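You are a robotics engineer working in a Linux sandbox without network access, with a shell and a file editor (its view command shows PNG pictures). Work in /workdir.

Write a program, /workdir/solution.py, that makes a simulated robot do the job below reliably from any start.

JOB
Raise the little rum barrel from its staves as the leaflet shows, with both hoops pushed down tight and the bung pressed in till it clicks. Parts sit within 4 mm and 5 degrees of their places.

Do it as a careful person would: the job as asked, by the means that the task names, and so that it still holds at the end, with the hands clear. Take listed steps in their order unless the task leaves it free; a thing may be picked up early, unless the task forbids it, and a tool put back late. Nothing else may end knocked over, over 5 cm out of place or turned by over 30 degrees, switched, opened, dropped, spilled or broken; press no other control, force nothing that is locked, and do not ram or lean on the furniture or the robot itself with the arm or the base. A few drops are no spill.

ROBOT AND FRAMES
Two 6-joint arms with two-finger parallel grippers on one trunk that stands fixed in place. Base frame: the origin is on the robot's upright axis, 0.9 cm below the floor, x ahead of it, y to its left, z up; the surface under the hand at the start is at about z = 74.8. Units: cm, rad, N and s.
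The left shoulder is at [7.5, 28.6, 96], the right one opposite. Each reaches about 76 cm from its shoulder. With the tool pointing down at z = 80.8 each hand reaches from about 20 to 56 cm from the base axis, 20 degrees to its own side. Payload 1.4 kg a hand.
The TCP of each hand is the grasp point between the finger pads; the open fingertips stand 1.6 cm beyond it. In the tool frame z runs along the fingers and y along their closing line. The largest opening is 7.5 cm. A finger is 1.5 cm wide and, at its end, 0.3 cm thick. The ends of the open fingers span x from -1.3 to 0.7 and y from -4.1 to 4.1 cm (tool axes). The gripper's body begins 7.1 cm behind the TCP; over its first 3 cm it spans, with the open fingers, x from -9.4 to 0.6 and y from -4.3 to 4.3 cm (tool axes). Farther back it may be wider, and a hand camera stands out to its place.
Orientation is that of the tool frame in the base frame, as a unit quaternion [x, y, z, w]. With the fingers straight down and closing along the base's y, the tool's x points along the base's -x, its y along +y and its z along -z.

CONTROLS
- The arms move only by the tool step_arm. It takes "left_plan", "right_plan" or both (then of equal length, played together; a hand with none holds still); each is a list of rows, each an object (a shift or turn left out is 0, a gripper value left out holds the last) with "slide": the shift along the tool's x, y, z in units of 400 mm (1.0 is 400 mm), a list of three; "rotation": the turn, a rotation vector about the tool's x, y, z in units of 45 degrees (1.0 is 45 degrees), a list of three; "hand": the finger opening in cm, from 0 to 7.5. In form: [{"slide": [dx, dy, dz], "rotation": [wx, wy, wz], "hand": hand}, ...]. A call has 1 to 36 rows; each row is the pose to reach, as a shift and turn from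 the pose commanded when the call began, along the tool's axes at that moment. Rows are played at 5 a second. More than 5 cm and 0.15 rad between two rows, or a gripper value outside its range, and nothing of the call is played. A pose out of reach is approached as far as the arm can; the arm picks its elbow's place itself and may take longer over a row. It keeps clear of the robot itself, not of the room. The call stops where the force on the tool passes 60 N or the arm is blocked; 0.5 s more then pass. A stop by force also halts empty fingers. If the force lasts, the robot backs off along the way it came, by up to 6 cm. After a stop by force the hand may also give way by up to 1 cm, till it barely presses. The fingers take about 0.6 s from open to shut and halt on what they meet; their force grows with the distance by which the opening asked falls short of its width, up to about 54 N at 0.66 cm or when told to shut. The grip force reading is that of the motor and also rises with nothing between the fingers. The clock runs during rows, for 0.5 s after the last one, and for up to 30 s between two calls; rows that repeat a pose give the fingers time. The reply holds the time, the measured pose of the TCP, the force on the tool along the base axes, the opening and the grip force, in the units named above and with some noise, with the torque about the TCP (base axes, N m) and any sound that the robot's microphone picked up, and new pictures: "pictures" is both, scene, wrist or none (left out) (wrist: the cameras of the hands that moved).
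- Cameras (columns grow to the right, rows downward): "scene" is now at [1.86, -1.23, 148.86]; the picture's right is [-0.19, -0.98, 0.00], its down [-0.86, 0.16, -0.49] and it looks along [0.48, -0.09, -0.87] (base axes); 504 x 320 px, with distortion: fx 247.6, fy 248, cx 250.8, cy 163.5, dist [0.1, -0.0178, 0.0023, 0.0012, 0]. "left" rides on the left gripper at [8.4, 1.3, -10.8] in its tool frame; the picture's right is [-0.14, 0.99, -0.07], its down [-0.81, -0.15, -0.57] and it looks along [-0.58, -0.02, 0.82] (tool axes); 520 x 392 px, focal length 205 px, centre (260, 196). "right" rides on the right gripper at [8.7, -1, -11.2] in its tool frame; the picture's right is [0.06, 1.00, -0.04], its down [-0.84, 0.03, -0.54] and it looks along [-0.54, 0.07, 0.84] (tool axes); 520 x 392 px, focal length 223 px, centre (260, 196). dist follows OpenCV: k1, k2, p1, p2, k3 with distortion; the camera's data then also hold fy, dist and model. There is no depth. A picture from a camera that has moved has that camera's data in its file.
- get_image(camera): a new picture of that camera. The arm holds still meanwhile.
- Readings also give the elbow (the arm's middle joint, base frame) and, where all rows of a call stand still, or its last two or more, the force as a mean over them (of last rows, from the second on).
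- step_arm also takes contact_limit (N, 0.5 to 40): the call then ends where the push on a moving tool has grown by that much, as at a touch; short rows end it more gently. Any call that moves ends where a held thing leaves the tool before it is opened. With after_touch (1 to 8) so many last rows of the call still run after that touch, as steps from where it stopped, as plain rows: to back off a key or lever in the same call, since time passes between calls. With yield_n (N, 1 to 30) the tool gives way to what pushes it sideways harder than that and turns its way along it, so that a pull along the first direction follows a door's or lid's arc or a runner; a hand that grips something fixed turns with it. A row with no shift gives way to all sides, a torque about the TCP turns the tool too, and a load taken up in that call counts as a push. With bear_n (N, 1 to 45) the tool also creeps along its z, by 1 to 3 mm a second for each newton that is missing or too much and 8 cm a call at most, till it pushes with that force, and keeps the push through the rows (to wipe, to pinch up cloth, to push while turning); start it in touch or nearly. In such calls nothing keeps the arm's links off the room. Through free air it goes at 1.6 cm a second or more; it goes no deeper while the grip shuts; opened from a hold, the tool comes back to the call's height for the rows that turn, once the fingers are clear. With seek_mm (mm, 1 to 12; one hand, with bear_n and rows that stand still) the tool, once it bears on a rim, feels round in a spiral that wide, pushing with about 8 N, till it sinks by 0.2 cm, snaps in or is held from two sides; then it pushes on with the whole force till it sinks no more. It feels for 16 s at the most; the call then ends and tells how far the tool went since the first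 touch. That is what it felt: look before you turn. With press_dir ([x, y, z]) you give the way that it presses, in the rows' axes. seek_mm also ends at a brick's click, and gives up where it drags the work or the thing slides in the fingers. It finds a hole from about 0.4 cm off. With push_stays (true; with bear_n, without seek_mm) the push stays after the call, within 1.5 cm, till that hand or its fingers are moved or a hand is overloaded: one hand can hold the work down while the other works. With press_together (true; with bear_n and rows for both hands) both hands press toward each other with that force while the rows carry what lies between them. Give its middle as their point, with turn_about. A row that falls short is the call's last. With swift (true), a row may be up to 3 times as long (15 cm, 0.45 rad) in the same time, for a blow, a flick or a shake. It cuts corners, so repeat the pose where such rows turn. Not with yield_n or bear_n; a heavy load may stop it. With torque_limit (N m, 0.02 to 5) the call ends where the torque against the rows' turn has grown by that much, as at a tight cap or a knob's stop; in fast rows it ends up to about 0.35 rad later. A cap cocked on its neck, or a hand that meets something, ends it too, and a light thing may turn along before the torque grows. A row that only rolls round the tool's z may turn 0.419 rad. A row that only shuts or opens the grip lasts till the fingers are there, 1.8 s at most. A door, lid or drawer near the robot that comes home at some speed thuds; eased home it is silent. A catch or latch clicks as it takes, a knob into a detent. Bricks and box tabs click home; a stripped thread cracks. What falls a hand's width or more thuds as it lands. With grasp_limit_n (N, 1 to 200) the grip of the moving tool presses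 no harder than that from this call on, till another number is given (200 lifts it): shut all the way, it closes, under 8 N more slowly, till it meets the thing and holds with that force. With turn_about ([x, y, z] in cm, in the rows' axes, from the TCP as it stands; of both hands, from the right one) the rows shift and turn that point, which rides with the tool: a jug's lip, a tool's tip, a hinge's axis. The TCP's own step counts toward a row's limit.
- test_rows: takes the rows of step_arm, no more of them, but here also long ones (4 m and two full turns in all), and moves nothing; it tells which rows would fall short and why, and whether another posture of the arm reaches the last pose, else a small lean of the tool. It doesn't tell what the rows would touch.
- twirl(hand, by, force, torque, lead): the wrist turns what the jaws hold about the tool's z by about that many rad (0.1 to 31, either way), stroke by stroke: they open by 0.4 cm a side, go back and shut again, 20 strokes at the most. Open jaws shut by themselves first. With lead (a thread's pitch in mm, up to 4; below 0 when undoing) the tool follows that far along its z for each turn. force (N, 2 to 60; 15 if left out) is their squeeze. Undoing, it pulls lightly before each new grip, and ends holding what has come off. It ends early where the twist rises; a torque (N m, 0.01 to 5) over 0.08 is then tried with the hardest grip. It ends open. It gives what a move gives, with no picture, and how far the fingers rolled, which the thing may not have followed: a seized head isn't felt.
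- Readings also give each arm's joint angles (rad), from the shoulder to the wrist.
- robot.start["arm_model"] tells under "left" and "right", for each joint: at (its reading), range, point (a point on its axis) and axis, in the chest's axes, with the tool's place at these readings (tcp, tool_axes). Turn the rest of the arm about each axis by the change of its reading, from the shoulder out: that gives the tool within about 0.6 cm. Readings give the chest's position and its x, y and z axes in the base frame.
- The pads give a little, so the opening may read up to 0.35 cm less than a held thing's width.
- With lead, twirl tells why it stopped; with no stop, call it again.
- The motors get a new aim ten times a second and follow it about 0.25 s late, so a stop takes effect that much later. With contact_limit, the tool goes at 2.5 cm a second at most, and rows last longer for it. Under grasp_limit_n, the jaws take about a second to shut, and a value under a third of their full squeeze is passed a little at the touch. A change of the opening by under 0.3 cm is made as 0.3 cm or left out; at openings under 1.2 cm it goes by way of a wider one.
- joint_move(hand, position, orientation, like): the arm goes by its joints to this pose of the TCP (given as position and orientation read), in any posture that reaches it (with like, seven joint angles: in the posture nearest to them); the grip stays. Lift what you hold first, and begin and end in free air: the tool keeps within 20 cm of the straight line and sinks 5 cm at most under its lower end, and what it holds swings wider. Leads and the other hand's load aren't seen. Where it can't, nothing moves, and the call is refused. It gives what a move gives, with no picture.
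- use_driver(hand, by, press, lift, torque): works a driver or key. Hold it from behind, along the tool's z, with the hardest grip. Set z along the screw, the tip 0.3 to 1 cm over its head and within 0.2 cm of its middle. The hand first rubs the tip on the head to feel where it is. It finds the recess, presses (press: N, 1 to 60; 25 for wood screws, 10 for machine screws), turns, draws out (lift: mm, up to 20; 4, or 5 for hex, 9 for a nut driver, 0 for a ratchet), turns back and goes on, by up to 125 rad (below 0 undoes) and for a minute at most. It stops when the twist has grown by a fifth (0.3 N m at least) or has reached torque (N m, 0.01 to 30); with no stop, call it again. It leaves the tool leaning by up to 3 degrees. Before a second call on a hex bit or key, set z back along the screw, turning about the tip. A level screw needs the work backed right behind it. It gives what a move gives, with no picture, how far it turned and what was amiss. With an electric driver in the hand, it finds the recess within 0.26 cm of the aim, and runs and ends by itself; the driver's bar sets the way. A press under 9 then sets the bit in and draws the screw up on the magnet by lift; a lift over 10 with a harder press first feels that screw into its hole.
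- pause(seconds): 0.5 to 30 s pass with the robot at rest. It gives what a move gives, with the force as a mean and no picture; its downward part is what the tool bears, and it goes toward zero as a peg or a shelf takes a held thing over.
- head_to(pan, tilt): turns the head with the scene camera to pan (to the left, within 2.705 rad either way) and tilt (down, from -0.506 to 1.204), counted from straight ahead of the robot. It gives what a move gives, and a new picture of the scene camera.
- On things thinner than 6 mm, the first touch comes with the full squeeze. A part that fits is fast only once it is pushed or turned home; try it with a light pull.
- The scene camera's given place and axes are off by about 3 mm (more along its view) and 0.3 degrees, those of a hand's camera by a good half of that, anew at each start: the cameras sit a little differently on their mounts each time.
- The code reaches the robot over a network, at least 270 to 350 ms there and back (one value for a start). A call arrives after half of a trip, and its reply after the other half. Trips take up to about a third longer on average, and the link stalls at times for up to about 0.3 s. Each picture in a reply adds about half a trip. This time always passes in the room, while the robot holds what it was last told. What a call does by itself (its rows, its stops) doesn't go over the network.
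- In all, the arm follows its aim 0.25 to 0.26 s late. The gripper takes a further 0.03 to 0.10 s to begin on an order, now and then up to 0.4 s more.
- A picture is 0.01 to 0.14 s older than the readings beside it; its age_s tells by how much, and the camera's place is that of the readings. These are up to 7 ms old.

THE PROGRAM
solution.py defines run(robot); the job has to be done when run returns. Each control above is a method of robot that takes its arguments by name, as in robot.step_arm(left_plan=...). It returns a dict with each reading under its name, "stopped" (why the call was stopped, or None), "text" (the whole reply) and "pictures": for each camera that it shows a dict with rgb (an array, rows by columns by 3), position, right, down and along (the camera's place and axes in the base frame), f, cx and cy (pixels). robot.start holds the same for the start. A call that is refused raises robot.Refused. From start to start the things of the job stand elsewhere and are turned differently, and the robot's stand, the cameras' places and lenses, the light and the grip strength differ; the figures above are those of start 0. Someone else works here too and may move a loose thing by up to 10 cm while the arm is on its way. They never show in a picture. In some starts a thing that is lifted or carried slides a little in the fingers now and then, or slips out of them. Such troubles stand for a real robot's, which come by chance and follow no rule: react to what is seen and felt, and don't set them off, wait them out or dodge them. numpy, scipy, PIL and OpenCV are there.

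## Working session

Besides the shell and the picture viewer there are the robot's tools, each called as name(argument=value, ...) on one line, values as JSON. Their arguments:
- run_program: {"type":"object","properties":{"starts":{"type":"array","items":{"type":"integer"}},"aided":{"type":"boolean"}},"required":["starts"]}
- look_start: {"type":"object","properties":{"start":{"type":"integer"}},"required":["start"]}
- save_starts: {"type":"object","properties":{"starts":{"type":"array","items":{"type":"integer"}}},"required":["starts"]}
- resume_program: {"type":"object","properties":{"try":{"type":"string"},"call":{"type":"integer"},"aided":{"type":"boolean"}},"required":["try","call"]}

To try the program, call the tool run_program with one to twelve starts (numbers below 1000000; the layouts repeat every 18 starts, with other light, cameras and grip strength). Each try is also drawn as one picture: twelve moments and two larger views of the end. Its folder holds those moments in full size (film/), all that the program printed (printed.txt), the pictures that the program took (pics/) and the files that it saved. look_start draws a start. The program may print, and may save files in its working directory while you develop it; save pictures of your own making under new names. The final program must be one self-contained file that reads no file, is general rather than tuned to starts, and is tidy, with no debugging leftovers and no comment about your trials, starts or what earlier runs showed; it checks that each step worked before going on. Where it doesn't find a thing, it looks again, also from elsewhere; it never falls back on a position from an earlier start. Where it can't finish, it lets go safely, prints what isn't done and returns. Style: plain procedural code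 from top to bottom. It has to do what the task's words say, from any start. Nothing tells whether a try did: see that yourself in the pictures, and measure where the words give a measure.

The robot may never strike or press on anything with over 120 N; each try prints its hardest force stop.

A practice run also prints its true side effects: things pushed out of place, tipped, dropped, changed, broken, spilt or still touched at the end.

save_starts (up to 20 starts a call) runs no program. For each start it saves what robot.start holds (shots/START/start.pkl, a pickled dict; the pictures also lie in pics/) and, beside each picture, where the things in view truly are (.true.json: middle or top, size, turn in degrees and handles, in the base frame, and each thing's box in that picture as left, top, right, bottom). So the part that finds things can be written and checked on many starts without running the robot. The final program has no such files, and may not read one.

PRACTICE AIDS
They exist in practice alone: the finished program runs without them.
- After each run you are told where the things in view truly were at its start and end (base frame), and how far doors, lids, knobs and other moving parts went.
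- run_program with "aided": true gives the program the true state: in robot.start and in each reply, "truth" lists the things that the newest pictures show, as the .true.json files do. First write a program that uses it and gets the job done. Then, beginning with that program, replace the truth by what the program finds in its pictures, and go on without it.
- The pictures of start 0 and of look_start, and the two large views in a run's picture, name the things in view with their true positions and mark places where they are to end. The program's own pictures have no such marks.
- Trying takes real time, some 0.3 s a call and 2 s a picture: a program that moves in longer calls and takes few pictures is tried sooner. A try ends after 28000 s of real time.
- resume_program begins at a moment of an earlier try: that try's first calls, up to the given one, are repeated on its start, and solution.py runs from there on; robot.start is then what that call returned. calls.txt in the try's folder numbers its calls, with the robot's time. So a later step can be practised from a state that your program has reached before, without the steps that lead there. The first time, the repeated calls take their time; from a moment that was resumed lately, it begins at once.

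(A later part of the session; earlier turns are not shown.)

```bash
cd /workdir && cat src/2_shapes.py src/4_vision.py
```

```text
# ---------------------------------------------------------------- shapes of the parts and of the robot

TABLE, OAK, CHAR, STEEL, WALNUT, PINE, FELT, PAPER, BRASS, ROBOT = range(10)


def loft(rings, paint):
    """Quads that join each ring of points to the next, and the paint of each quad."""
    low, high = np.asarray(rings[:-1], float), np.asarray(rings[1:], float)
    quads = np.stack([low, np.roll(low, -1, 1), np.roll(high, -1, 1), high], 2)
    paint = np.asarray(paint)
    return quads.reshape(-1, 4, 3), np.broadcast_to(paint[:, None] if paint.ndim == 1 else paint, quads.shape[:2]).ravel()


def capped(rings):
    rings = np.asarray(rings, float)
    return np.concatenate([0 * rings[:1] + rings[0].mean(0), rings, 0 * rings[:1] + rings[-1].mean(0)])


def lathe(profile, paint, sides=32):
    """A turned body from its (radius, height) outline; with eight sides the radius is that of the flats."""
    angle = (np.arange(sides) + 0.5) * 2 * np.pi / sides
    grow = 1 / np.cos(np.pi / sides) ** (1 if sides == 8 else 0.75)
    return loft([np.c_[grow * r * np.cos(angle), grow * r * np.sin(angle), z + 0 * angle] for r, z in profile], paint)


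def rectangle(x0, x1, y0, y1, z):
    return [(x1, y0, z), (x1, y1, z), (x0, y1, z), (x0, y0, z)]


def block(width, length, height, paint=PINE):
    rings = [rectangle(-width / 2, width / 2, -length / 2, length / 2, z) for z in (-height / 2, height / 2)]
    return loft(capped(rings), paint)


def patch(width, length, z, paint):
    """A slot in a block's top, or the felt under it."""
    rings = [rectangle(-width * share, width * share, -length * share, length * share, z) for share in (0.51, 0.5, 0)]
    return loft(rings[1:], paint) if z > 0 else loft(rings[::-1], [paint, PINE])


def placed(T, part):
    return apply(T, part[0]), part[1]


def spread_over(lengths, step):
    """Even steps along each of these lengths: the length's number and the share of it, for every step."""
    counts = np.maximum(np.round(lengths / step), 1).astype(int)
    which = np.repeat(np.arange(len(counts)), counts)
    return which, (np.arange(len(which)) - (np.cumsum(counts) - counts)[which] + 0.5) / counts[which]


def solid(parts):
    """A body's faces, with points along its edges and on its skin."""
    quads, paint = (np.concatenate(column) for column in zip(*parts))
    normal = np.cross(quads[:, 2] - quads[:, 0], quads[:, 3] - quads[:, 1])
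    real = norm(normal) > 1e-7
    quads, paint, normal = quads[real], paint[real], unit(normal[real])
    start, end = quads.reshape(-1, 3), np.roll(quads, -1, 1).reshape(-1, 3)
    real = np.flatnonzero(norm(end - start) > 0.15)
    twins = real[np.array(sorted(cKDTree((start + end)[real]).query_pairs(1e-6)))]
    start, run = start[twins[:, 0]], (end - start)[twins[:, 0]]
    edge, share = spread_over(norm(run), 0.7)
    faces = twins[edge].T // 4
    strip, up = spread_over(norm(quads[:, 2:].mean(1) - quads[:, :2].mean(1)), 0.45)
    left, right = (quads[strip, a] + up[:, None] * (quads[strip, b] - quads[strip, a]) for a, b in ((0, 3), (1, 2)))
    spot, across = spread_over(norm(right - left), 0.45)
    return {"quads": quads, "paint": paint, "normal": normal, "radius": norm(quads).max(),
            "edge": start[edge] + share[:, None] * run[edge], "edge way": unit(run[edge]), "edge faces": faces,
            "crease": (dot(*normal[faces]) < 0.8) | np.not_equal(*paint[faces]),
            "skin": left[spot] + across[:, None] * (right - left)[spot], "skin face": strip[spot]}


# A stave's sections: height from its middle, and how far its flat inside and round outside are from the barrel's axis.
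STAVE_SECTIONS = np.array([[-7.86, 4.31, 5.5], [-6.67, 4.31, 5.77], [-5.2, 4.75, 6.05], [-3.5, 5.07, 6.31],
                           [-1.8, 5.23, 6.49], [0, 5.27, 6.58], [1.4, 5.21, 6.58], [2.76, 5.08, 6.5], [2.76, 5.08, 6.37],
                           [4.6, 4.73, 6.16], [6.28, 4.21, 5.86], [6.28, 4.55, 5.86], [7.86, 4.55, 5.48]])
STAVE_RADIUS, STAVE_END, STAVE_LEDGE, STAVE_STEP = 6.0, 7.86, 6.28, 2.76
TAP_POINTS = np.array([[1.2, 0, -3.2], [2.05, 0, -3.3], [2.05, 0, -2.5], [2.05, 0, -1.6], [3.0, 0, -3.25], [3.6, 0, -3.9]])
GROOVE_HEIGHT, BAND_HEIGHT, BAND_RADIUS = 2.15, 4.92, 6.2
HOOPS = {"wide hoop": (6.55, 6.27, 1.76), "small hoop": (6.07, 5.69, 1.48)}   # lower radius, upper radius, height


def stave():
    """Its middle is at the origin; x points out of the barrel and z up it."""
    angle = np.linspace(-EIGHTH / 2, EIGHTH / 2, 5)
    rings = [np.c_[np.r_[outside * np.cos(angle), inside, inside] - STAVE_RADIUS,
                   np.r_[outside * np.sin(angle), inside * np.tan(angle[[-1, 0]])], [z] * 7]
             for z, inside, outside in STAVE_SECTIONS]
    paint = np.full((len(rings) + 1, 7), OAK)
    paint[2:-3, 5] = CHAR
    return loft(capped(rings), paint)


def hoop(lower, upper, height):
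    return lathe([(lower, 0), (upper, height), (upper - 0.17, height), (lower - 0.17, 0), (lower, 0)], STEEL)


SHAPES = {
    "oak stave": solid([stave()]),
    "tap stave": solid([stave(), placed(shift(1.7, 0, -3.2), block(2.8, 0.8, 0.8, BRASS)),
                        placed(shift(2.05, 0, -2.5), block(1.1, 1.3, 2.7, BRASS)),
                        placed(shift(3.45, 0, -3.7), block(1.2, 0.8, 1.7, BRASS))]),
    "foot": solid([lathe([(0, 0), (8.2, 0), (8.2, 1.77), (7.82, GROOVE_HEIGHT), (5.72, GROOVE_HEIGHT), (6.29, BAND_HEIGHT),
                          (6.1, BAND_HEIGHT), (5.55, GROOVE_HEIGHT), (4.2, GROOVE_HEIGHT)],
                         [WALNUT] * 4 + [STEEL] * 3 + [WALNUT]),
                   lathe([(4.23, GROOVE_HEIGHT), (4.23, 3.33), (0, 3.33)], OAK, 8)]),
    "wide hoop": solid([hoop(*HOOPS["wide hoop"])]),
    "small hoop": solid([hoop(*HOOPS["small hoop"])]),
    "head": solid([lathe([(1, 0), (4.49, 0), (4.48, 0.78), (1, 0.78)], OAK, 8),
                   lathe([(1.56, 0.78), (1.56, 2.23), (0.77, 2.23), (0.77, 0)], [OAK, OAK, CHAR], 16)]),
    "bung": solid([lathe([(0, 0), (0.62, 0), (0.62, 1.3), (1.26, 1.3), (1.26, 2.6), (1.06, 2.8), (0, 2.8)], WALNUT, 16)]),
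    "stave block": solid([block(7.45, 21.9, 2.98), patch(6.7, 21.2, -1.5, FELT)]
                         + [placed(shift(0, y), patch(4.8, 1.5, 1.5, WALNUT)) for y in (-8.25, -2.75, 2.75, 8.25)]),
    "bung block": solid([block(5.87, 5.87, 2.04), patch(5.15, 5.15, -1.03, FELT)]),
    "leaflet": solid([loft(capped([rectangle(0.72 * z, 0.72 * z + 0.5, -20, 20, z) for z in np.linspace(0, 25, 6)]), PAPER)])}
WEIGHTS = {"oak stave": 0.5, "tap stave": 0.6, "foot": 3.0, "wide hoop": 0.7, "small hoop": 0.55, "head": 0.4, "bung": 0.1}      # N

FINGER_SECTIONS = np.array([[-6.4, -6.0, 0.9, 2.4], [-4.6, -4.7, 0.8, 2.15], [-1.3, -2.6, 0.7, 0.7],
                            [0.0, -1.75, 0.7, 0.45], [1.6, -0.6, 0.55, 0.2]])   # z, back x, front x, thickness
FINGERTIP = 1.6


def gripper_shape(opening):
    """The gripper, a little oversize, as it hides things in pictures."""
    half, slack = opening / 2, 0.3
    wide = max(half + 2.4, 4.4) + slack
    parts = [loft(capped([rectangle(-7.7, -1.1, -3.3, 3.3, z) for z in (-21, -9)]), ROBOT),
             loft(capped([rectangle(-9.7, 0.9, -4.7, 4.7, z) for z in (-10.3, -7)]), ROBOT),
             loft(capped([rectangle(-9.7, 1.2, -wide, wide, z) for z in (-7.7, -6)]), ROBOT)]
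    for side in (-1, 1):
        rings = [rectangle(back - slack, front + slack, *sorted([side * (half - slack), side * (half + thick + slack)]),
                           z + slack * (z > 1)) for z, back, front, thick in FINGER_SECTIONS]
        parts.append(loft(capped(rings), ROBOT))
    return solid(parts)


def finger_balls():
    balls = []
    for z, count in ((1.45, 3), (0.9, 3), (0.3, 4), (-0.4, 4), (-1.2, 4), (-2.1, 4), (-3.2, 3), (-4.4, 3), (-5.8, 3)):
        back, front, thick = (np.interp(z, FINGER_SECTIONS[:, 0], column) for column in FINGER_SECTIONS.T[1:])
        radius = max(thick / 2, 0.15)
        balls += [(x, radius, z, radius) for x in np.linspace(back + radius, front - radius, count)]
    return np.array(balls + [(-8.2, 1.2, -6.9, 1.2)])


FINGER_BALLS = finger_balls()
PALM_BALLS = np.array([(x, y, -8.3, 2.0) for x in (-7.7, -4.4, -1.1) for y in (-2.9, 0, 2.9)]
                      + [(-4.4, 0, -12, 3.2), (-4.4, 0, -16.6, 3.6), (2.5, 0, -10.6, 1.2), (5.2, 0, -11.3, 1.2),
                         (9.0, 0, -12.0, 3.0)])


def arm_balls(hand, q, opening):
    """Centres (..., n, 3) and radii of balls that cover the arm; those of the fingers come first."""
    T, points, axes = arm_frames(hand, q)
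    finger = FINGER_BALLS + [0, opening / 2, 0, 0]
    tool = np.concatenate([finger, finger * [1, -1, 1, 1], PALM_BALLS])
    shoulder, elbow, knuckle, wrist = (points[..., k, :] for k in (1, 2, 3, 4))
    ahead = -SIDE[hand] * axes[..., 4, :]
    links = [(wrist + 6.5 * ahead, 4.2), ((wrist + knuckle) / 2 + 4 * ahead, 4.0), (knuckle, 4.8), (elbow, 6.5)]
    links += [(elbow + share * (knuckle - elbow), 4.5) for share in (0.2, 0.4, 0.6, 0.8)]
    links += [(shoulder + share * (elbow - shoulder), 4.0) for share in (0.55, 0.75)]
    return (np.concatenate([apply(T, tool[:, :3]), np.stack([centre for centre, _ in links], -2)], -2),
            np.r_[tool[:, 3], [radius for _, radius in links]])


# ---------------------------------------------------------------- pictures

CONTRAST = np.array([1.0, 2.0, 2.0], np.float32)
# Each paint's tones, counted from those of the table, and their spread.
PALETTE, PALETTE_SPREAD = np.array([[[-0.03, 0.00, 0.00], [0.20, 0.05, 0.05]], [[-0.25, 0.45, 0.43], [0.27, 0.07, 0.20]],
                                    [[-0.78, 0.33, 0.20], [0.18, 0.06, 0.12]], [[-0.65, 0.09, 0.02], [0.28, 0.06, 0.05]],
                                    [[-0.60, 0.38, 0.22], [0.33, 0.11, 0.15]], [[0.12, 0.28, 0.36], [0.28, 0.07, 0.12]],
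                                    [[-1.10, 0.20, 0.05], [0.30, 0.07, 0.06]], [[0.35, 0.19, 0.16], [0.22, 0.06, 0.07]]],
                                   np.float32).transpose(1, 0, 2)


def rays(view, spots):
    return np.concatenate([(spots - view["centre"]) / view["f"], np.ones(spots.shape[:-1] + (1,))], -1)


def pixels(view, points):
    """Where points, given in the camera's frame, lie in the picture."""
    return points[..., :2] / np.maximum(points[..., 2:], 0.01) * view["f"] + view["centre"]


def sample(image, spots):
    """The image's values at these spots; zero outside it."""
    flat = np.clip(spots.reshape(-1, 2), -9, 9999).astype(np.float32)
    sheet = np.pad(flat, ((0, 256 - len(flat) % 256), (0, 0))).reshape(-1, 256, 2)
    values = cv2.remap(image, sheet, None, cv2.INTER_LINEAR).reshape((-1,) + image.shape[2:])
    return values[:len(flat)].reshape(spots.shape[:-1] + image.shape[2:])


def tones(rgb):
    """Lightness, redness and yellowness, as logarithms."""
    red, green, blue = np.moveaxis(np.log(rgb + np.float32(10)), -1, 0)
    return np.stack([(red + green + blue) / 3, red - green, green - blue], -1)


def new_view(w, hand, picture):
    arm = w["arms"][hand]
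    view = {"hand": hand, "rgb": np.ascontiguousarray(picture["rgb"], np.uint8), "f": picture["f"],
            "centre": np.array([picture["cx"], picture["cy"]]) - 0.5, "T": tool(w, hand) @ mount(w, hand),
            "read": arm["read"], "way": arm["way"], "terms": error_terms(w, hand, arm["read"], arm["way"])}
    view["open"] = np.ones(view["rgb"].shape[:2], np.uint8)
    for quad in apply(inverse(mount(w, hand)), gripper_shape(arm["opening"])["quads"]):
        outline = np.concatenate([quad + share * (np.roll(quad, 1, 0) - quad) for share in np.arange(0, 1, 0.1)])
        outline = outline[outline[:, 2] > 0.5]
        if len(outline):
            cv2.fillConvexPoly(view["open"], cv2.convexHull(pixels(view, outline).astype(np.int32)), 0)
    view["smooth"] = cv2.GaussianBlur(view["rgb"].astype(np.float32), (0, 0), 0.6)
    view["clear"] = cv2.erode(view["open"], np.ones((5, 5)), borderValue=0)
    other = OTHER[hand]
    centres, radii = arm_balls(other, joints(w, other), 0)
    for centre, radius in zip(apply(inverse(view["T"]), centres[-13:]), radii[-13:]):
        if centre[2] > radius:
            ball = pixels(view, centre + radius * unit(np.transpose(grid(*[[-1, -0.4, 0.4, 1]] * 3))))
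            cv2.fillConvexPoly(view["clear"], cv2.convexHull(ball.astype(np.int32)), 0)
    view["other hand"] = turned_faces(view, gripper_shape(w["arms"][other]["opening"]), tool(w, other), 1.0)
    return view


def bluish(view):
    """Where the picture is bluer than the grey gripper in it."""
    tone = tones(view["smooth"])
    warmth = (tone - np.median(tone[view["open"] == 0], 0)) @ [0, 1, 1]
    return (cv2.blur((warmth < -0.12).astype(np.float32), (7, 7)) > 0.8).astype(np.uint8) * view["open"]


def likeness(w, view):
    """For each pixel and paint, from 0 to 255: how much the pixel looks like that paint."""
    if "like" not in view:
        tone = tones(view["smooth"]) - w["arms"][view["hand"]]["table tone"]
        like = np.array([np.exp(-0.3 * dot(*[(tone - mean) / spread] * 2)) for mean, spread in zip(PALETTE, PALETTE_SPREAD)])
        view["like"] = (255 * like / (like.max(0) + 0.03)).astype(np.uint8)
        view["like"][PAPER] = cv2.morphologyEx(cv2.medianBlur(view["like"][PAPER], 5), cv2.MORPH_CLOSE, np.ones((25, 25)))
    return view["like"]
```

```bash
cd /workdir && cat src/1_geometry.py src/3_calibration.py
```

```text
"""Raises the table barrel: foot, tap stave, oak staves, wide hoop, head, small hoop, bung.

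Lengths are in cm and angles in rad. A pose is a 4x4 matrix in the base frame.
"""
import os

os.environ.setdefault("OPENBLAS_NUM_THREADS", "1")

import cv2
import numpy as np
from scipy.sparse.csgraph import dijkstra
from scipy.spatial import cKDTree
from scipy.spatial.distance import cdist
from scipy.spatial.transform import Rotation

HANDS = ("left", "right")
OTHER = {"left": "right", "right": "left"}
SIDE = {"left": -1.0, "right": 1.0}
EX, EY, EZ = np.eye(3)
EIGHTH = np.pi / 4


# ---------------------------------------------------------------- poses

def pose(turn=np.eye(3), place=(0.0, 0.0, 0.0)):
    turn, place = np.asarray(turn), np.asarray(place)
    T = np.zeros(np.broadcast_shapes(turn.shape[:-2], place.shape[:-1]) + (4, 4))
    T[..., :3, :3] = turn
    T[..., :3, 3] = place
    T[..., 3, 3] = 1
    return T


def shift(x=0.0, y=0.0, z=0.0):
    return pose(place=np.stack(np.broadcast_arrays(x, y, z), -1))


def spin(axis, angle=1.0):
    vector = np.asarray(angle, float)[..., None] * axis
    return pose(Rotation.from_rotvec(vector.reshape(-1, 3)).as_matrix().reshape(vector.shape + (3,)))


def inverse(T):
    turn = np.swapaxes(T[..., :3, :3], -1, -2)
    return pose(turn, -(turn @ T[..., :3, 3:])[..., 0])


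def apply(T, points):
    return np.asarray(points) @ np.swapaxes(T[..., :3, :3], -1, -2) + (T[:3, 3] if T.ndim == 2 else T[..., None, :3, 3])


def difference(A, B):
    """The turn and the shift, along the base axes, that lead from pose B to pose A."""
    return np.r_[Rotation.from_matrix(A[:3, :3] @ B[:3, :3].T).as_rotvec(), A[:3, 3] - B[:3, 3]]


def nudged(T, change):
    return pose(cv2.Rodrigues(np.array(change[:3], float))[0] @ T[:3, :3], T[:3, 3] + change[3:])


def norm(vectors):
    return np.sqrt(np.einsum("...i,...i", vectors, vectors))


def unit(vectors):
    return vectors / np.maximum(norm(vectors), 1e-9)[..., None]


def dot(a, b):
    return np.einsum("...i,...i", a, b)


def grid(*values):
    return [axis.ravel() for axis in np.meshgrid(*values, indexing="ij")]


# ---------------------------------------------------------------- the arms' kinematics

JOINT_LOW = np.array([-1.3, -1.0, 0.45, -1.536, 0.2, -2.059])
JOINT_HIGH = np.array([1.9, 2.059, 2.8, 1.536, 2.94, 2.059])
UPPER_ARM, FOREARM, ELBOW_BEND, WRIST_LINK = 26.4, 25.224, 0.2402, 7.4
TCP_FROM_WRIST = np.array([4.4, 0.0, 16.63])


def arm_root(hand):
    return np.array([6.0, -30.0 * SIDE[hand], 96.0])


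def arm_frames(hand, q):
    """For joint angles (..., 6): the tool's pose, a point on each joint's axis, and these axes."""
    side = SIDE[hand]
    q = np.moveaxis(np.asarray(q, float), -1, 0)[..., None]
    out = np.cos(q[0]) * EX + side * np.sin(q[0]) * EY
    across = np.cos(q[0]) * EY - side * np.sin(q[0]) * EX

    def along(angle):
        return np.sin(angle) * out + np.cos(angle) * EZ

    root = arm_root(hand) + 0 * out
    shoulder = root + 2 * out
    elbow = shoulder + UPPER_ARM * along(q[1])
    knuckle = elbow + FOREARM * along(q[1] + q[2] - ELBOW_BEND)
    link, hinge = along(q[1] + q[2] + q[3]), along(q[1] + q[2] + q[3] + np.pi / 2)
    wrist = knuckle + WRIST_LINK * link
    z = np.sin(q[4]) * link + side * np.cos(q[4]) * across
    level = np.sin(q[4]) * across - side * np.cos(q[4]) * link
    x = np.cos(q[5]) * hinge + side * np.sin(q[5]) * level
    y = np.cos(q[5]) * level - side * np.sin(q[5]) * hinge
    turn = np.stack([x, y, z], -1)
    return (pose(turn, wrist + turn @ TCP_FROM_WRIST), np.stack([root, shoulder, elbow, knuckle, wrist, wrist], -2),
            np.stack([side * EZ + 0 * out, across, across, across, side * hinge, side * z], -2))


def tool_pose(hand, q):
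    return arm_frames(hand, q)[0]


def joints_for(hand, T):
    """Joint angles for tool poses. A pose out of reach gets angles outside the joints' ranges."""
    side = SIDE[hand]
    wrist = T[..., :3, 3] - T[..., :3, :3] @ TCP_FROM_WRIST - arm_root(hand)
    out = unit(wrist * [1, 1, 0])
    across = np.cross(EZ, out)
    x, z = T[..., :3, 0], T[..., :3, 2]
    pitch = np.arctan2(dot(z, out), z[..., 2]) % (2 * np.pi)
    far = dot(wrist, out) - 2 - WRIST_LINK * np.sin(pitch)
    high = wrist[..., 2] - WRIST_LINK * np.cos(pitch)
    stretch = (far ** 2 + high ** 2 - UPPER_ARM ** 2 - FOREARM ** 2) / (2 * UPPER_ARM * FOREARM)
    bend = np.arccos(np.clip(stretch, -1, 1))
    lift = np.arctan2(far, high) - np.arctan2(FOREARM * np.sin(bend), UPPER_ARM + FOREARM * np.cos(bend))
    hinge = np.cos(pitch)[..., None] * out - np.sin(pitch)[..., None] * EZ
    return np.stack([side * np.arctan2(out[..., 1], out[..., 0]), lift, bend + ELBOW_BEND,
                     pitch - lift - bend - ELBOW_BEND, np.arccos(np.clip(side * dot(z, across), -1, 1)),
                     side * np.arctan2(dot(x, np.cross(z, hinge)), dot(x, hinge))], -1)


def joint_room(q):
    """How far the joints are from their stops. The last of the elbow's way counts less, as it adds little reach."""
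    elbow = q[..., 2] - JOINT_LOW[2]
    return np.minimum(np.minimum(q - JOINT_LOW, JOINT_HIGH - q).min(-1), elbow * (0.25 + 0.6 * abs(elbow)))


def jacobian(hand, q, point):
    _, points, axes = arm_frames(hand, q)
    return np.r_[axes.T, np.cross(axes, point - points).T]


# ---------------------------------------------------------------- where the arms truly are

LAG = np.array([4, 12, 9, 8, 8, 6]) / 1000        # how far friction keeps each joint short of its command
STIFFNESS = np.array([8000, 8000, 8000, 1000, 1000, 1000])      # of the joints, in N cm per rad
PLAY = np.array([1.5, 2, 2, 3, 3, 3]) / 1000      # spread of each joint about the arm's error model
# The error model's terms, their usual values and their spread: per joint an offset, a gain, sag, backlash under
# gravity, backlash by the way it last moved and its play at this moment; then the turn and shift of the arm's root,
# and those of the camera on its bracket.
USUAL_ERRORS = np.ravel([[0, 7, 0, 0, 0, 0], [0, 4, 1, 2, 0, 0], [0, 3, 3, 12, 20, 0], [0, 0, 0, 2, 1, 0], [-2.7] + [-0.3] * 5,
                         [0] * 6, [0, -16, 0, 0, 0, 0], [0] * 6]) / 1000
ERROR_SPREAD = np.r_[0.01, 0.01, 0.012, 0.05, 0.04, 0.05, [0.003] * 6, [0.005] * 6, [0.002] * 6, 0.001, [0.0005] * 5, PLAY,
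                     0.006, 0.008, 0.002, [0.3] * 3, [0.004] * 3, [0.12] * 3]
PLAY_TERMS = np.arange(30, 36)
ARM_TERMS = {"left": np.arange(0, 48), "right": np.arange(48, 96)}      # places in the world's covariance
SIZE_TERM = 96
HAND_LENGTH = 23.5        # the readings make up for what the wrist's offset does over this length,
MOST_MADE_UP = 0.155      # as far as that takes no more than this of any joint
ROUGH_TABLE = 74.8
AREA = np.array([[8.0, -75.0], [88.0, 75.0]])     # where things are looked for


def read_pose(reply, hand):
    return pose(Rotation.from_quat(reply[hand + "_orientation"]).as_matrix(), reply[hand + "_position"])


def read_camera(picture):
    left, _, right = np.linalg.svd(np.c_[picture["right"], picture["down"], picture["along"]])
    return pose(left @ right, picture["position"])


def new_world(robot):
    """All that the program believes about the arms and the things, with one covariance over all of it."""
    things = [{"kind": kind, "T": None, "terms": SIZE_TERM + 1 + 6 * number + np.arange(6), "seat": None}
              for number, kind in enumerate(KINDS)]
    w = {"robot": robot, "things": things, "size": 1.0, "arms": {}, "grips": {}, "dice": np.random.default_rng(0),
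         "doubt": np.diag(np.r_[ERROR_SPREAD, ERROR_SPREAD, 0.008, np.ones(6 * len(things))] ** 2)}
    for hand in HANDS:
        T = read_pose(robot.start, hand)
        w["arms"][hand] = {"command": T, "adrift": True, "read": joints_for(hand, T), "way": np.zeros(6), "held": None,
                           "mount": inverse(T) @ read_camera(robot.start["pictures"][hand]),
                           "errors": USUAL_ERRORS.copy(), "push": np.zeros(3)}
    note_readings(w, robot.start)
    return w


def forget(w, terms, spread, kept=0.0):
    w["doubt"][terms] *= kept
    w["doubt"][:, terms] *= kept
    w["doubt"][terms, terms] += np.square(spread)


def note_readings(w, reply):
    for hand, arm in w["arms"].items():
        if hand + "_opening" in reply:
            q, arm["opening"] = joints_for(hand, read_pose(reply, hand)), max(reply[hand + "_opening"], 0.0)
        elif hand in reply["pictures"]:
            q = joints_for(hand, read_camera(reply["pictures"][hand]) @ inverse(arm["mount"]))
        else:
            continue
        kept = np.exp(-norm(q - arm["read"]) / 0.5 - min(norm(q - arm["read"]) / 0.1, 0.15))
        forget(w, ARM_TERMS[hand][PLAY_TERMS], PLAY * np.sqrt(1.02 - kept ** 2), kept)
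        arm["errors"][PLAY_TERMS] *= kept
        arm["way"] = np.clip(arm["way"] + (q - arm["read"]) / 0.003, -1, 1)
        arm["read"] = q
    carry_along(w)


def carry_along(w):
    for hand, arm in w["arms"].items():
        if arm["held"]:
            arm["held"]["T"] = tool(w, hand) @ arm["grip"]


def root_shift(w, hand):
    errors = w["arms"][hand]["errors"]
    return errors[-9:-6] + HAND_LENGTH * errors[3] * EX


def error_terms(w, hand, q, way):
    """The matrix that gives the joints' errors in this posture from the terms of the error model."""
    T, points, axes = arm_frames(hand, q)
    weights = [(1, 15.0, (points[1] + points[2]) / 2), (2, 10.0, (points[2] + points[3]) / 2),
               (3, 4.5, (points[3] + points[4]) / 2 - 2 * SIDE[hand] * axes[4]),
               (4, 4.0, points[4] + 2 * T[:3, 2]), (5, 6.0, apply(T, [-3.5, 0, -9]))]
    torque = sum((np.arange(6) <= link) * dot(np.cross(centre - points, -weight * EZ), axes)
                 for link, weight, centre in weights) / 100
    rigid = np.linalg.inv(np.r_[axes.T, np.cross(axes, points[0] - points).T])
    rigid[:, 3:] /= max(1, abs(rigid[:, 3:] @ root_shift(w, hand)).max() / MOST_MADE_UP)
    return np.hstack([np.eye(6) + HAND_LENGTH * rigid * (np.arange(6) == 3), np.diag(q - [0.4, 0.4, 1.4, 1.0, 1.57, 0]),
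                      np.diag(torque / [1, 6, 4, 1.5, 1.5, 1]), np.diag(np.tanh(torque / 0.05)), np.diag(way), np.eye(6),
                      rigid, np.zeros((6, 6))])


def joint_errors(w, hand, q, way=None):
    """What has to be added to the joint readings q."""
    arm = w["arms"][hand]
    return error_terms(w, hand, q, arm["way"] if way is None else way) @ arm["errors"]


def joints(w, hand):
    return w["arms"][hand]["read"] + joint_errors(w, hand, w["arms"][hand]["read"])


def tool(w, hand):
    return tool_pose(hand, joints(w, hand))


def mount(w, hand):
    return nudged(w["arms"][hand]["mount"], w["arms"][hand]["errors"][-6:])


def camera_slopes(w, view):
    """How a view's camera pose changes with the arm's error terms, and with its joints."""
    hand = view["hand"]
    T = view["T"] @ inverse(mount(w, hand))
    by_joints = jacobian(hand, joints_for(hand, T), view["T"][:3, 3])
    by_errors = by_joints @ view["terms"]
    by_errors[:, -6:] = np.kron(np.eye(2), T[:3, :3])
    return by_errors, by_joints


def plan_view(view, image, height, cell):
    """The image as it would look from straight above if all that it shows lay at this height."""
    camera = np.array([[view["f"], 0, view["centre"][0]], [0, view["f"], view["centre"][1]], [0, 0, 1]])
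    to_table = np.array([[0, cell, AREA[0, 0]], [cell, 0, AREA[0, 1]], [0, 0, height], [0, 0, 1]])
    warp = camera @ inverse(view["T"])[:3] @ to_table
    rows, columns = ((AREA[1] - AREA[0]) / cell).astype(int)
    plan = cv2.warpPerspective(image, warp, (columns, rows), flags=cv2.INTER_LINEAR | cv2.WARP_INVERSE_MAP)
    plan[warp[2, 0] * np.arange(columns) + warp[2, 1] * np.arange(rows)[:, None] + warp[2, 2] < 1] = 0
    return plan


def landmarks(view):
    """Distinct spots on and near the table: their rays, rough places and descriptions."""
    cell = 0.15
    light = tones(view["smooth"])[..., 0]
    light = plan_view(view, light, ROUGH_TABLE, cell)
    seen = plan_view(view, view["open"], ROUGH_TABLE, cell)
    detail = seen * (light - cv2.blur(light * seen, (25, 25)) / (cv2.blur(seen * np.float32(1), (25, 25)) + 1e-3))
    detail /= np.sqrt(cv2.blur(detail ** 2, (25, 25)) + 0.03 ** 2)
    detail = np.clip(128 + 45 * detail, 0, 255).astype(np.uint8)
    sift = cv2.SIFT_create(contrastThreshold=0.03, enable_precise_upscale=True)
    keys = {key.pt: key for key in sift.detect(detail, cv2.erode(seen, np.ones((13, 13))))}.values()
    keys = [cv2.KeyPoint(*key.pt, max(key.size, 3.5), 0) for key in sorted(keys, key=lambda key: -key.response)[:900]]
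    keys, marks = sift.compute(detail, keys)
    places = np.array([[AREA[0, 0] + cell * key.pt[1], AREA[0, 1] + cell * key.pt[0], ROUGH_TABLE] for key in keys])
    ahead = apply(inverse(view["T"]), places)
    return ahead / ahead[:, 2:], places, np.sqrt(marks / marks.sum(1, keepdims=True))


def matched_rays(views):
    """Spots that two views have in common: the two views' numbers and the ray in each."""
    spots, found = [landmarks(view) for view in views], []
    for i, (rays_i, places_i, marks_i) in enumerate(spots):
        for j, (rays_j, places_j, marks_j) in enumerate(spots[:i]):
            unlike = np.where(norm(places_i[:, None] - places_j) < 12, 2 - 2 * marks_i @ marks_j.T, 2)
            best, two = unlike.argmin(1), np.partition(unlike, 1, 1)
            sure = (two[:, 0] < 0.65 * np.minimum(two[:, 1], 0.4)) & (unlike.argmin(0)[best] == np.arange(len(best)))
            found += [(i, j, rays_i[k], rays_j[best[k]]) for k in np.flatnonzero(sure)]
    return [np.array(column) for column in zip(*found)]


def ray_misfit(first, second, ray_a, ray_b):
    """For pairs of rays from cameras with these poses: by how many pixels they miss each other, and where."""
    a, b = (first[:, :3, :3] @ ray_a[..., None])[..., 0], (second[:, :3, :3] @ ray_b[..., None])[..., 0]
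    base = second[:, :3, 3] - first[:, :3, 3]
    plane_a, plane_b, both = np.cross(base, a), np.cross(base, b), np.cross(a, b)
    miss = 210 * dot(a, plane_b) / np.sqrt(dot(plane_a, plane_a) + dot(plane_b, plane_b) + 2)
    return miss, first[:, :3, 3] + a * (dot(plane_b, both) / (dot(both, both) + 1e-9))[:, None]


def calibrate(w, views):
    """Finds both arms' errors, the views' true poses and the table's height from what the views have in common."""
    first, second, ray_a, ray_b = matched_rays(views)
    blue = [bluish(view) for view in views]
    count, terms = len(views), len(ERROR_SPREAD)
    spread = np.r_[ERROR_SPREAD, ERROR_SPREAD, np.tile(PLAY, count), 100.0]
    spread[PLAY_TERMS] = spread[terms + PLAY_TERMS] = 1e-5
    state, rows = np.zeros(len(spread)), np.arange(len(first))
    for blur in (12, 12, 8, 5, 3, 2, 1.5, 1, 1, 0.7, 0.7, 0.5, 0.5, 0.5, 0.5, 0.5):
        chain = np.zeros((6 * count + 1, len(state)))
        chain[-1, -1] = 1
        for k, view in enumerate(views):
            hand, own = view["hand"], slice(2 * terms + 6 * k, 2 * terms + 6 * k + 6)
            shared = slice(HANDS.index(hand) * terms, (HANDS.index(hand) + 1) * terms)
            errors = w["arms"][hand]["errors"] = USUAL_ERRORS + state[shared]
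            view["terms"] = error_terms(w, hand, view["read"], view["way"])
            view["T"] = tool_pose(hand, view["read"] + view["terms"] @ errors + state[own]) @ mount(w, hand)
            chain[6 * k:6 * k + 6, shared], chain[6 * k:6 * k + 6, own] = camera_slopes(w, view)
        cameras = np.array([view["T"] for view in views])
        miss, spot = ray_misfit(cameras[first], cameras[second], ray_a, ray_b)
        slope = np.zeros((2, len(rows), 6 * count + 1))
        slope[1, :, -1] = -1
        for axis, step in enumerate(1e-5 * np.eye(6)):
            moved = np.array([nudged(camera, step) for camera in cameras])
            for which, pair in ((first, (moved[first], cameras[second])), (second, (cameras[first], moved[second]))):
                new_miss, new_spot = ray_misfit(*pair, ray_a, ray_b)
                slope[:, rows, 6 * which + axis] = 1e5 * np.array([new_miss - miss, new_spot[:, 2] - spot[:, 2]])
        weight = (blur / (blur ** 2 + miss ** 2)) ** 2
        wide = norm(cameras[first, :3, 3] - cameras[second, :3, 3]) > 10
        flat = wide & (abs(miss) < blur) & (abs(spot - [48, 0, 75]) < [28, 60, 4]).all(1)
        for k, view in enumerate(views):
            flat[first == k] &= sample(blue[k], pixels(view, ray_a[first == k])) > 0
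        table = np.median(spot[flat, 2]) if flat.any() else np.nan
        rise = np.where(flat, spot[:, 2] - table, 0)
        level = flat * (blur <= 1) * (0.25 / (0.25 ** 2 + rise ** 2)) ** 2
        slope, weight = slope.reshape(2 * len(rows), -1), np.r_[weight, level]
        doubt = np.linalg.inv(chain.T @ (slope.T * weight @ slope) @ chain + np.diag(spread ** -2))
        state -= doubt @ (chain.T @ (slope.T @ (weight * np.r_[miss, rise])) + state / spread ** 2)
    w["doubt"][:SIZE_TERM, :SIZE_TERM] = 2 * doubt[:SIZE_TERM, :SIZE_TERM]
    w["table"] = table
    return flat.sum() >= 10
```

```bash
cd /workdir && cat src/5_fitting.py; cat dev/b2.py dev/mock.py dev/m1.py dev/r3.py dev/s.sh
```

```text
# ---------------------------------------------------------------- fitting shapes to the edges in pictures

def turned_faces(view, shape, T, size):
    """A body's faces that are turned to the camera: their outlines in the picture, planes and paints."""
    T = inverse(view["T"]) @ T
    quads, normal = apply(T, size * shape["quads"].reshape(-1, 3)).reshape(-1, 4, 3), shape["normal"] @ T[:3, :3].T
    reach = dot(normal, quads[:, 0] + quads[:, 2]) / 2
    front = (reach < 0) & (quads[..., 2].min(1) > 1)
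    return pixels(view, quads[front]), normal[front] / reach[front, None], shape["paint"][front]


def faces_in_view(w, view, things, more=None):
    faces = [turned_faces(view, SHAPES[thing["kind"]], thing["T"], w["size"]) for thing in things]
    return [np.concatenate(column) for column in zip(more or view["other hand"], *faces)]


def first_hits(view, faces, spots):
    """Depth and paint of the nearest face behind each spot of the picture."""
    depth, seen = np.full(len(spots), np.inf), np.full(len(spots), TABLE)
    low, high = faces[0].min(1).astype(np.float32), faces[0].max(1).astype(np.float32)
    near = np.flatnonzero(((low < spots.max(0, initial=0)) & (high > spots.min(0, initial=9999))).all(1))
    u, v = spots.astype(np.float32).T[..., None]
    spot, face = np.nonzero((u > low[near, 0]) & (u < high[near, 0]) & (v > low[near, 1]) & (v < high[near, 1]))
    outline, plane, paint = (column[near[face]] for column in faces)
    x, y = (outline - spots[spot, None]).T
    inside = np.flatnonzero((x * np.roll(y, -1, 0) <= y * np.roll(x, -1, 0) + 1e-6).all(0))
    distance = 1 / dot(plane[inside], rays(view, spots[spot[inside]]))
    order = np.argsort(-distance)
    depth[spot[inside][order]], seen[spot[inside][order]] = distance[order], paint[inside][order]
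    return depth, seen


def edge_matches(w, view, faces, thing, reach):
    """For the points of a thing's edges that the view should show: the picture's edges within reach across them."""
    shape, T = SHAPES[thing["kind"]], inverse(view["T"]) @ thing["T"]
    points = apply(T, w["size"] * shape["edge"])
    facing = dot((shape["normal"] @ T[:3, :3].T)[shape["edge faces"]], points) < 0
    spots = pixels(view, points)
    keep = np.flatnonzero(((facing[0] != facing[1]) | (facing[0] & shape["crease"])) & (points[:, 2] > 2)
                          & (sample(view["clear"], spots) > 0))
    if len(keep) < 4:
        return None
    along = unit(pixels(view, points[keep] + 0.01 * shape["edge way"][keep] @ T[:3, :3].T) - spots[keep])
    points, spots, across = points[keep], spots[keep], along @ [[0, 1], [-1, 0]]
    depth, paint = (column.reshape(2, -1) for column in first_hits(view, faces, np.r_[spots - 0.3 * across, spots + 0.3 * across]))
    keep = (depth.max(0) > points[:, 2] - 0.25) & (paint < BRASS).all(0)
    if keep.sum() < 4:
        return None
    points, spots, along, across, paint = points[keep], spots[keep], along[keep], across[keep], paint[:, keep]
    sight, eye = points @ view["T"][:3, :3].T, view["T"][:3, 3]
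    before_room = (paint == TABLE).any(0) & (inside_table(w, eye + sight * (w["table"] - eye[2]) / np.minimum(sight[:, 2:], -0.01)) < 0)
    steps = np.arange(-reach - 1.5, reach + 1.6, 0.5)
    line = spots[:, None] + steps[:, None] * across[:, None]
    colour = sum(sample(view["smooth"], line + side * along[:, None]) for side in (-1.2, 0, 1.2)) / 3
    sharp = norm(colour[:, 2:] - colour[:, :-2])
    tone = tones(colour) * CONTRAST
    jump = tone[:, 4:] - tone[:, :-4]
    palette = PALETTE * CONTRAST
    plain = before_room | (paint[0] == paint[1]) | (paint == STEEL).any(0) & (paint != OAK).all(0)
    agree = np.where(plain[:, None], 0.6, np.clip(0.4 + dot(unit(jump), unit(palette[paint[1]] - palette[paint[0]])[:, None]), 0, 1))
    before, here, after = sharp[:, :-2], sharp[:, 1:-1], sharp[:, 2:]
    quality = dot(jump, jump) / (dot(jump, jump) + 0.2 ** 2) * agree * (here > before) * (here >= after)
    quality *= sample(view["clear"], line[:, 2:-2])
    offset = steps[2:-2] + 0.25 * (after - before) / np.maximum(2 * here - before - after, abs(after - before) + 1e-6)
    best = np.argsort(-quality, 1)[:, :4]
    pull = np.c_[across, -dot(across, points[:, :2]) / points[:, 2]] * (view["f"] / points[:, 2:]) @ view["T"][:3, :3].T
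    lever = apply(view["T"], points) - thing["T"][:3, 3]
    return {"offset": np.take_along_axis(offset, best, 1), "quality": np.take_along_axis(quality, best, 1),
            "by thing": np.c_[np.cross(lever, pull), pull], "by size": dot(lever, pull),
            "by camera": -np.c_[np.cross(sight, pull), pull], "plain": plain,
            "trust": np.full(len(points), 1 / (2 + len(points) / 25)), "spots": spots}


def joined(matches):
    return {name: np.concatenate([match[name] for match in matches]) for name in matches[0]}


def best_change(found, slope, stiffness, drift, reach):
    """The change that lays the edge points on the picture's edges, its covariance, and how well each point fits."""
    change = np.zeros(len(drift))
    for blur in np.geomspace(reach / 2.5, max(reach / 6, 0.5), 5):
        miss = found["offset"] - (slope @ change)[:, None]
        chance = found["quality"] * np.exp(-0.5 * (miss / blur / 1.3) ** 2)
        share = chance / (chance.sum(1, keepdims=True) + 0.15) * found["trust"][:, None] / blur ** 2
        doubt = np.linalg.inv(slope.T * share.sum(1) @ slope + stiffness)
        change += doubt @ (slope.T @ dot(share, miss) - stiffness @ (drift + change))
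    return change, doubt, chance.max(1)


def support(plain, fits):
    """The share of a thing's edges that the pictures show where they should be; faint edges count less."""
    weight = np.where(plain, 0.25, 1.0)
    return dot(weight, np.minimum(fits / 0.4, 1)) / (weight.sum() + 1)


def settle(w, views, thing, others, reaches, spread):
    """Moves a thing to where its edges fit the views best, and gives their support there."""
    first, share = thing["T"], 0.0
    rest = [faces_in_view(w, view, others) for view in views]
    for reach in reaches:
        matches = [edge_matches(w, view, faces_in_view(w, view, [thing], faces), thing, reach)
                   for view, faces in zip(views, rest)]
        if not any(matches):
            return 0.0
        found = joined([match for match in matches if match])
        change, _, fits = best_change(found, found["by thing"], np.diag(spread ** -2), difference(thing["T"], first), reach)
        thing["T"], share = nudged(thing["T"], change), support(found["plain"], fits)
    return share


def holder(w, thing):
    return next((hand for hand in HANDS if w["arms"][hand]["held"] is thing), None)


def thing_slopes(w, thing, count):
    """How a thing's pose changes with the world's terms; those of a held thing are its pose in the hand."""
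    slopes, hand = np.zeros((6, count)), holder(w, thing)
    slopes[:, thing["terms"]] = np.eye(6)
    if hand:
        arm = w["arms"][hand]
        slopes[:, thing["terms"]] = np.kron(np.eye(2), tool(w, hand)[:3, :3])
        slopes[:, ARM_TERMS[hand]] = jacobian(hand, joints(w, hand), thing["T"][:3, 3]) @ error_terms(w, hand, arm["read"], arm["way"])
    return slopes


def fit_world(w, views, reaches, play, distance):
    """Corrects the arms' errors, the parts' size and the poses of all things within this distance of the cameras.

    Each thing is left with the number of its edge points in view and with their support."""
    own = len(w["doubt"])
    count = own + 6 * len(views)
    stiffness = np.diag(np.r_[np.zeros(own), np.tile(play, len(views)) ** -2])
    stiffness[:own, :own] = np.linalg.inv(w["doubt"])
    drift = np.zeros(count)
    for reach in reaches:
        matches, slopes, moves = [], [], np.zeros((len(views), 6, count))
        for number, view in enumerate(views):
            moves[number][:, ARM_TERMS[view["hand"]]], moves[number][:, own + 6 * number + np.arange(6)] = camera_slopes(w, view)
            near = [thing for thing in known(w) if thing["kind"] != "leaflet" and in_sight(view, thing, distance)]
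            faces = faces_in_view(w, view, near)
            for thing in near:
                match = edge_matches(w, view, faces, thing, reach)
                if match:
                    matches.append(match | {"owner": np.full(len(match["trust"]), thing["terms"][0])})
                    slopes.append(match["by camera"] @ moves[number] + match["by thing"] @ thing_slopes(w, thing, count))
                    slopes[-1][:, SIZE_TERM] = match["by size"]
        for thing in w["things"]:
            thing["shown"], thing["support"] = 0, 0.0
        if not matches:
            return
        found = joined(matches)
        change, doubt, fits = best_change(found, np.concatenate(slopes), stiffness, drift, reach)
        drift += change
        w["doubt"] = (doubt + doubt.T)[:own, :own] / 2
        w["size"] *= 1 + change[SIZE_TERM]
        for view, move in zip(views, moves):
            view["T"] = nudged(view["T"], move @ change)
        for hand, arm in w["arms"].items():
            arm["errors"] += change[ARM_TERMS[hand]]
            if arm["held"]:
                arm["grip"] = nudged(arm["grip"], change[arm["held"]["terms"]])
        for thing in known(w):
            its = found["owner"] == thing["terms"][0]
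            thing["T"] = nudged(thing["T"], change[thing["terms"]])
            thing["shown"], thing["support"] = its.sum(), support(found["plain"][its], fits[its])
        carry_along(w)


def in_sight(view, thing, distance):
    middle, radius = apply(inverse(view["T"]), thing["T"][:3, 3]), SHAPES[thing["kind"]]["radius"]
    return norm(middle) < distance and (abs(middle[:2]) < middle[2] * view["centre"] / view["f"] + 1.5 * radius).all()
__name__='x'; exec(open('/workdir/dev/lk.py').read())
D=rundir('18'); ns=sorted(int(f.split('/')[-1][:-4]) for f in glob.glob(D+'/looks/*.pkl')); ims=[]; last={}
for n in ns:
    if n<40 or n>100: continue
    w,V=load_look(D,n); F=the(w,'foot')['T']
    for v in V:
        e=apply(inverse(F),v['T'][:3,3])
        if norm(e-last.get(v['hand'],0*e))<6: continue
        last[v['hand']]=e
        a,z=np.meshgrid(np.arange(-1.2,1.2,.005),np.arange(4.9,2.1,-.03)); r=np.interp(z,[2.15,4.92],[5.72,6.29])
        P=apply(inverse(v['T'])@F,w['size']*np.stack([r*np.cos(a),r*np.sin(a),z],-1).reshape(-1,3))
        im=sample(v['rgb'],pixels(v,P)).reshape(a.shape+(3,))[...,::-1].astype(float)
        print(n,v['hand'],e)
        if e[0]>9: ims.append(np.clip(im*2.2,0,255).astype(np.uint8))
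sheet(ims,2)
exec(open('/workdir/dev/ld.py').read())
# kinematic stand-in: the arms go exactly where they are aimed, looks confirm everything
class Mock:
    class Refused(Exception): pass
    def __init__(s,w): s.w=w; s.rows=0; s.calls=0; s.width=0
    def reply(s,h,q,op=None):
        r=dict(stopped=None,text='',pictures={}); s.calls+=1
        for k,a in s.w['arms'].items():
            T=tool_pose(k,q if k==h else a['read']); r[k+'_position']=T[:3,3]; r[k+'_orientation']=Rotation.from_matrix(T[:3,:3]).as_quat()
            r[k+'_opening']=op if k==h and op is not None else a['opening']; r[k+'_wrist_force']=[0,0,0]
        return r
    def step_arm(s,left_plan=None,right_plan=None,**k):
        h='left' if left_plan else 'right'; rows=left_plan or right_plan; s.rows+=len(rows); op=rows[0].get('hand')
        return s.reply(h,s.w['arms'][h].get('aim',s.w['arms'][h]['read']),s.width if op==0 else op)
    def joint_move(s,hand,position,orientation): return s.reply(hand,joints_for(hand,pose(Rotation.from_quat(orientation).as_matrix(),position)))
def look(w,*hands,**k):
    w['robot'].pics=getattr(w['robot'],'pics',0)+len(hands)
    for t in w['things']: t['shown'],t['support']=100,.9
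    return []
_close=close_on
def close_on(w,hand,thing,grips,number):
    w['robot'].width=grips['width'][number]; _close(w,hand,thing,grips,number); w['robot'].width=0
def lose(thing): pass
def look_around(w): pass
def dev_reply(*a): pass
_say=say
def say(*a):
    if not a[0].startswith((' ','SNAP','seated')) and VERB: _say(*a)
VERB=True
def mock_world(s):
    w,V,th=pickle.load(open(f'/tmp/det{s}.pkl','rb')); w['robot']=Mock(w); w['grips']={}
    for h,a in w['arms'].items(): a.update(pull=np.zeros(6),read=PARKED.copy(),command=tool_pose(h,PARKED),adrift=False)
    return w,th
def inspect(w,thing,*eyes): return look(w,*eyes)
sys.excepthook=lambda t,v,tb: print(t.__name__,v,[(f.name,f.lineno) for f in traceback.extract_tb(tb,99)][-4:])
exec(open('/workdir/dev/mock.py').read())
VERB=sys.argv[1]=='v'; _s2=say; OUT=[]
def say(*a):
    if a[0] in('shove','set down'): OUT.append(a[0][:3]+':'+a[1][:4]+('%d,%d'%tuple(a[2][:2])))
    if a[0]=='pass': OUT.append('p')
    if a[0]=='TROUBLE': OUT.append('[%s %s]'%(a[1],'/'.join(a[3][2:])))
    _s2(*a)
_p=print
def print(*a,**k):
    if a[0]!='Trouble:': _p(*a,**k)
for s in map(int,sys.argv[2:]):
    w,th=mock_world(s); t=time.time(); OUT.clear()
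    y=[t['yaw'] for t in th if t['name']=='barrel foot'][0]-90; F=the(w,'foot')['T']
    first=int(round((np.radians(y)-np.arctan2(F[1,0],F[0,0]))/EIGHTH))
    for step in [(place_foot,),(gather_parts,)]+[(raise_stave,STAVES[k==0],(first+k)%8) for k in range(len(loose(w,*STAVES)))]+globals().get('MORE',[]):
        if not attempt(w,4,*step): OUT.append('FAILED'); break
        OUT.append('|')
    print(s,'%.0fs'%(time.time()-t),w['robot'].calls,*OUT,flush=True)
RESUME = ('032',1215)
def run(robot):
    w = dev_world(robot, RESUME)
    try:
        thing = the(w, 'bung'); hand = holder(w, thing); foot = the(w, 'foot')
        now = inverse(foot['T']) @ thing['T']
        seat = seat_of(w, 'bung', 0, np.arctan2(now[1, 0], now[0, 0]))
        seat[:2, 3] = apply(inverse(foot["T"]) @ the(w, "head")["T"], 2.2 * EZ)[:2]; say(seat[:3, 3]); off_seat(w, the(w, 'head'))
        for push in (5, 10, 14, 18, 22, 26, 30, 34, 34, 10, 1):
            text = work_in(w, hand, -push * EZ, seat)
            if 'click' in text: say(text)
        let_go(w, hand)
        find_on_barrel(w, thing); off_seat(w, thing)
        snap(w, 'end')
    except Exception:
        say(traceback.format_exc())
# s.sh run [pattern]: short story of a run
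for d in /workdir/runs/$1*; do echo "== $d"; grep -E "${2:-seated|take|pass|TROU|stock|shove|set down|Error|inspect [0-9][0-9]}" $d/log.txt | cut -c1-${3:-150}; done
```

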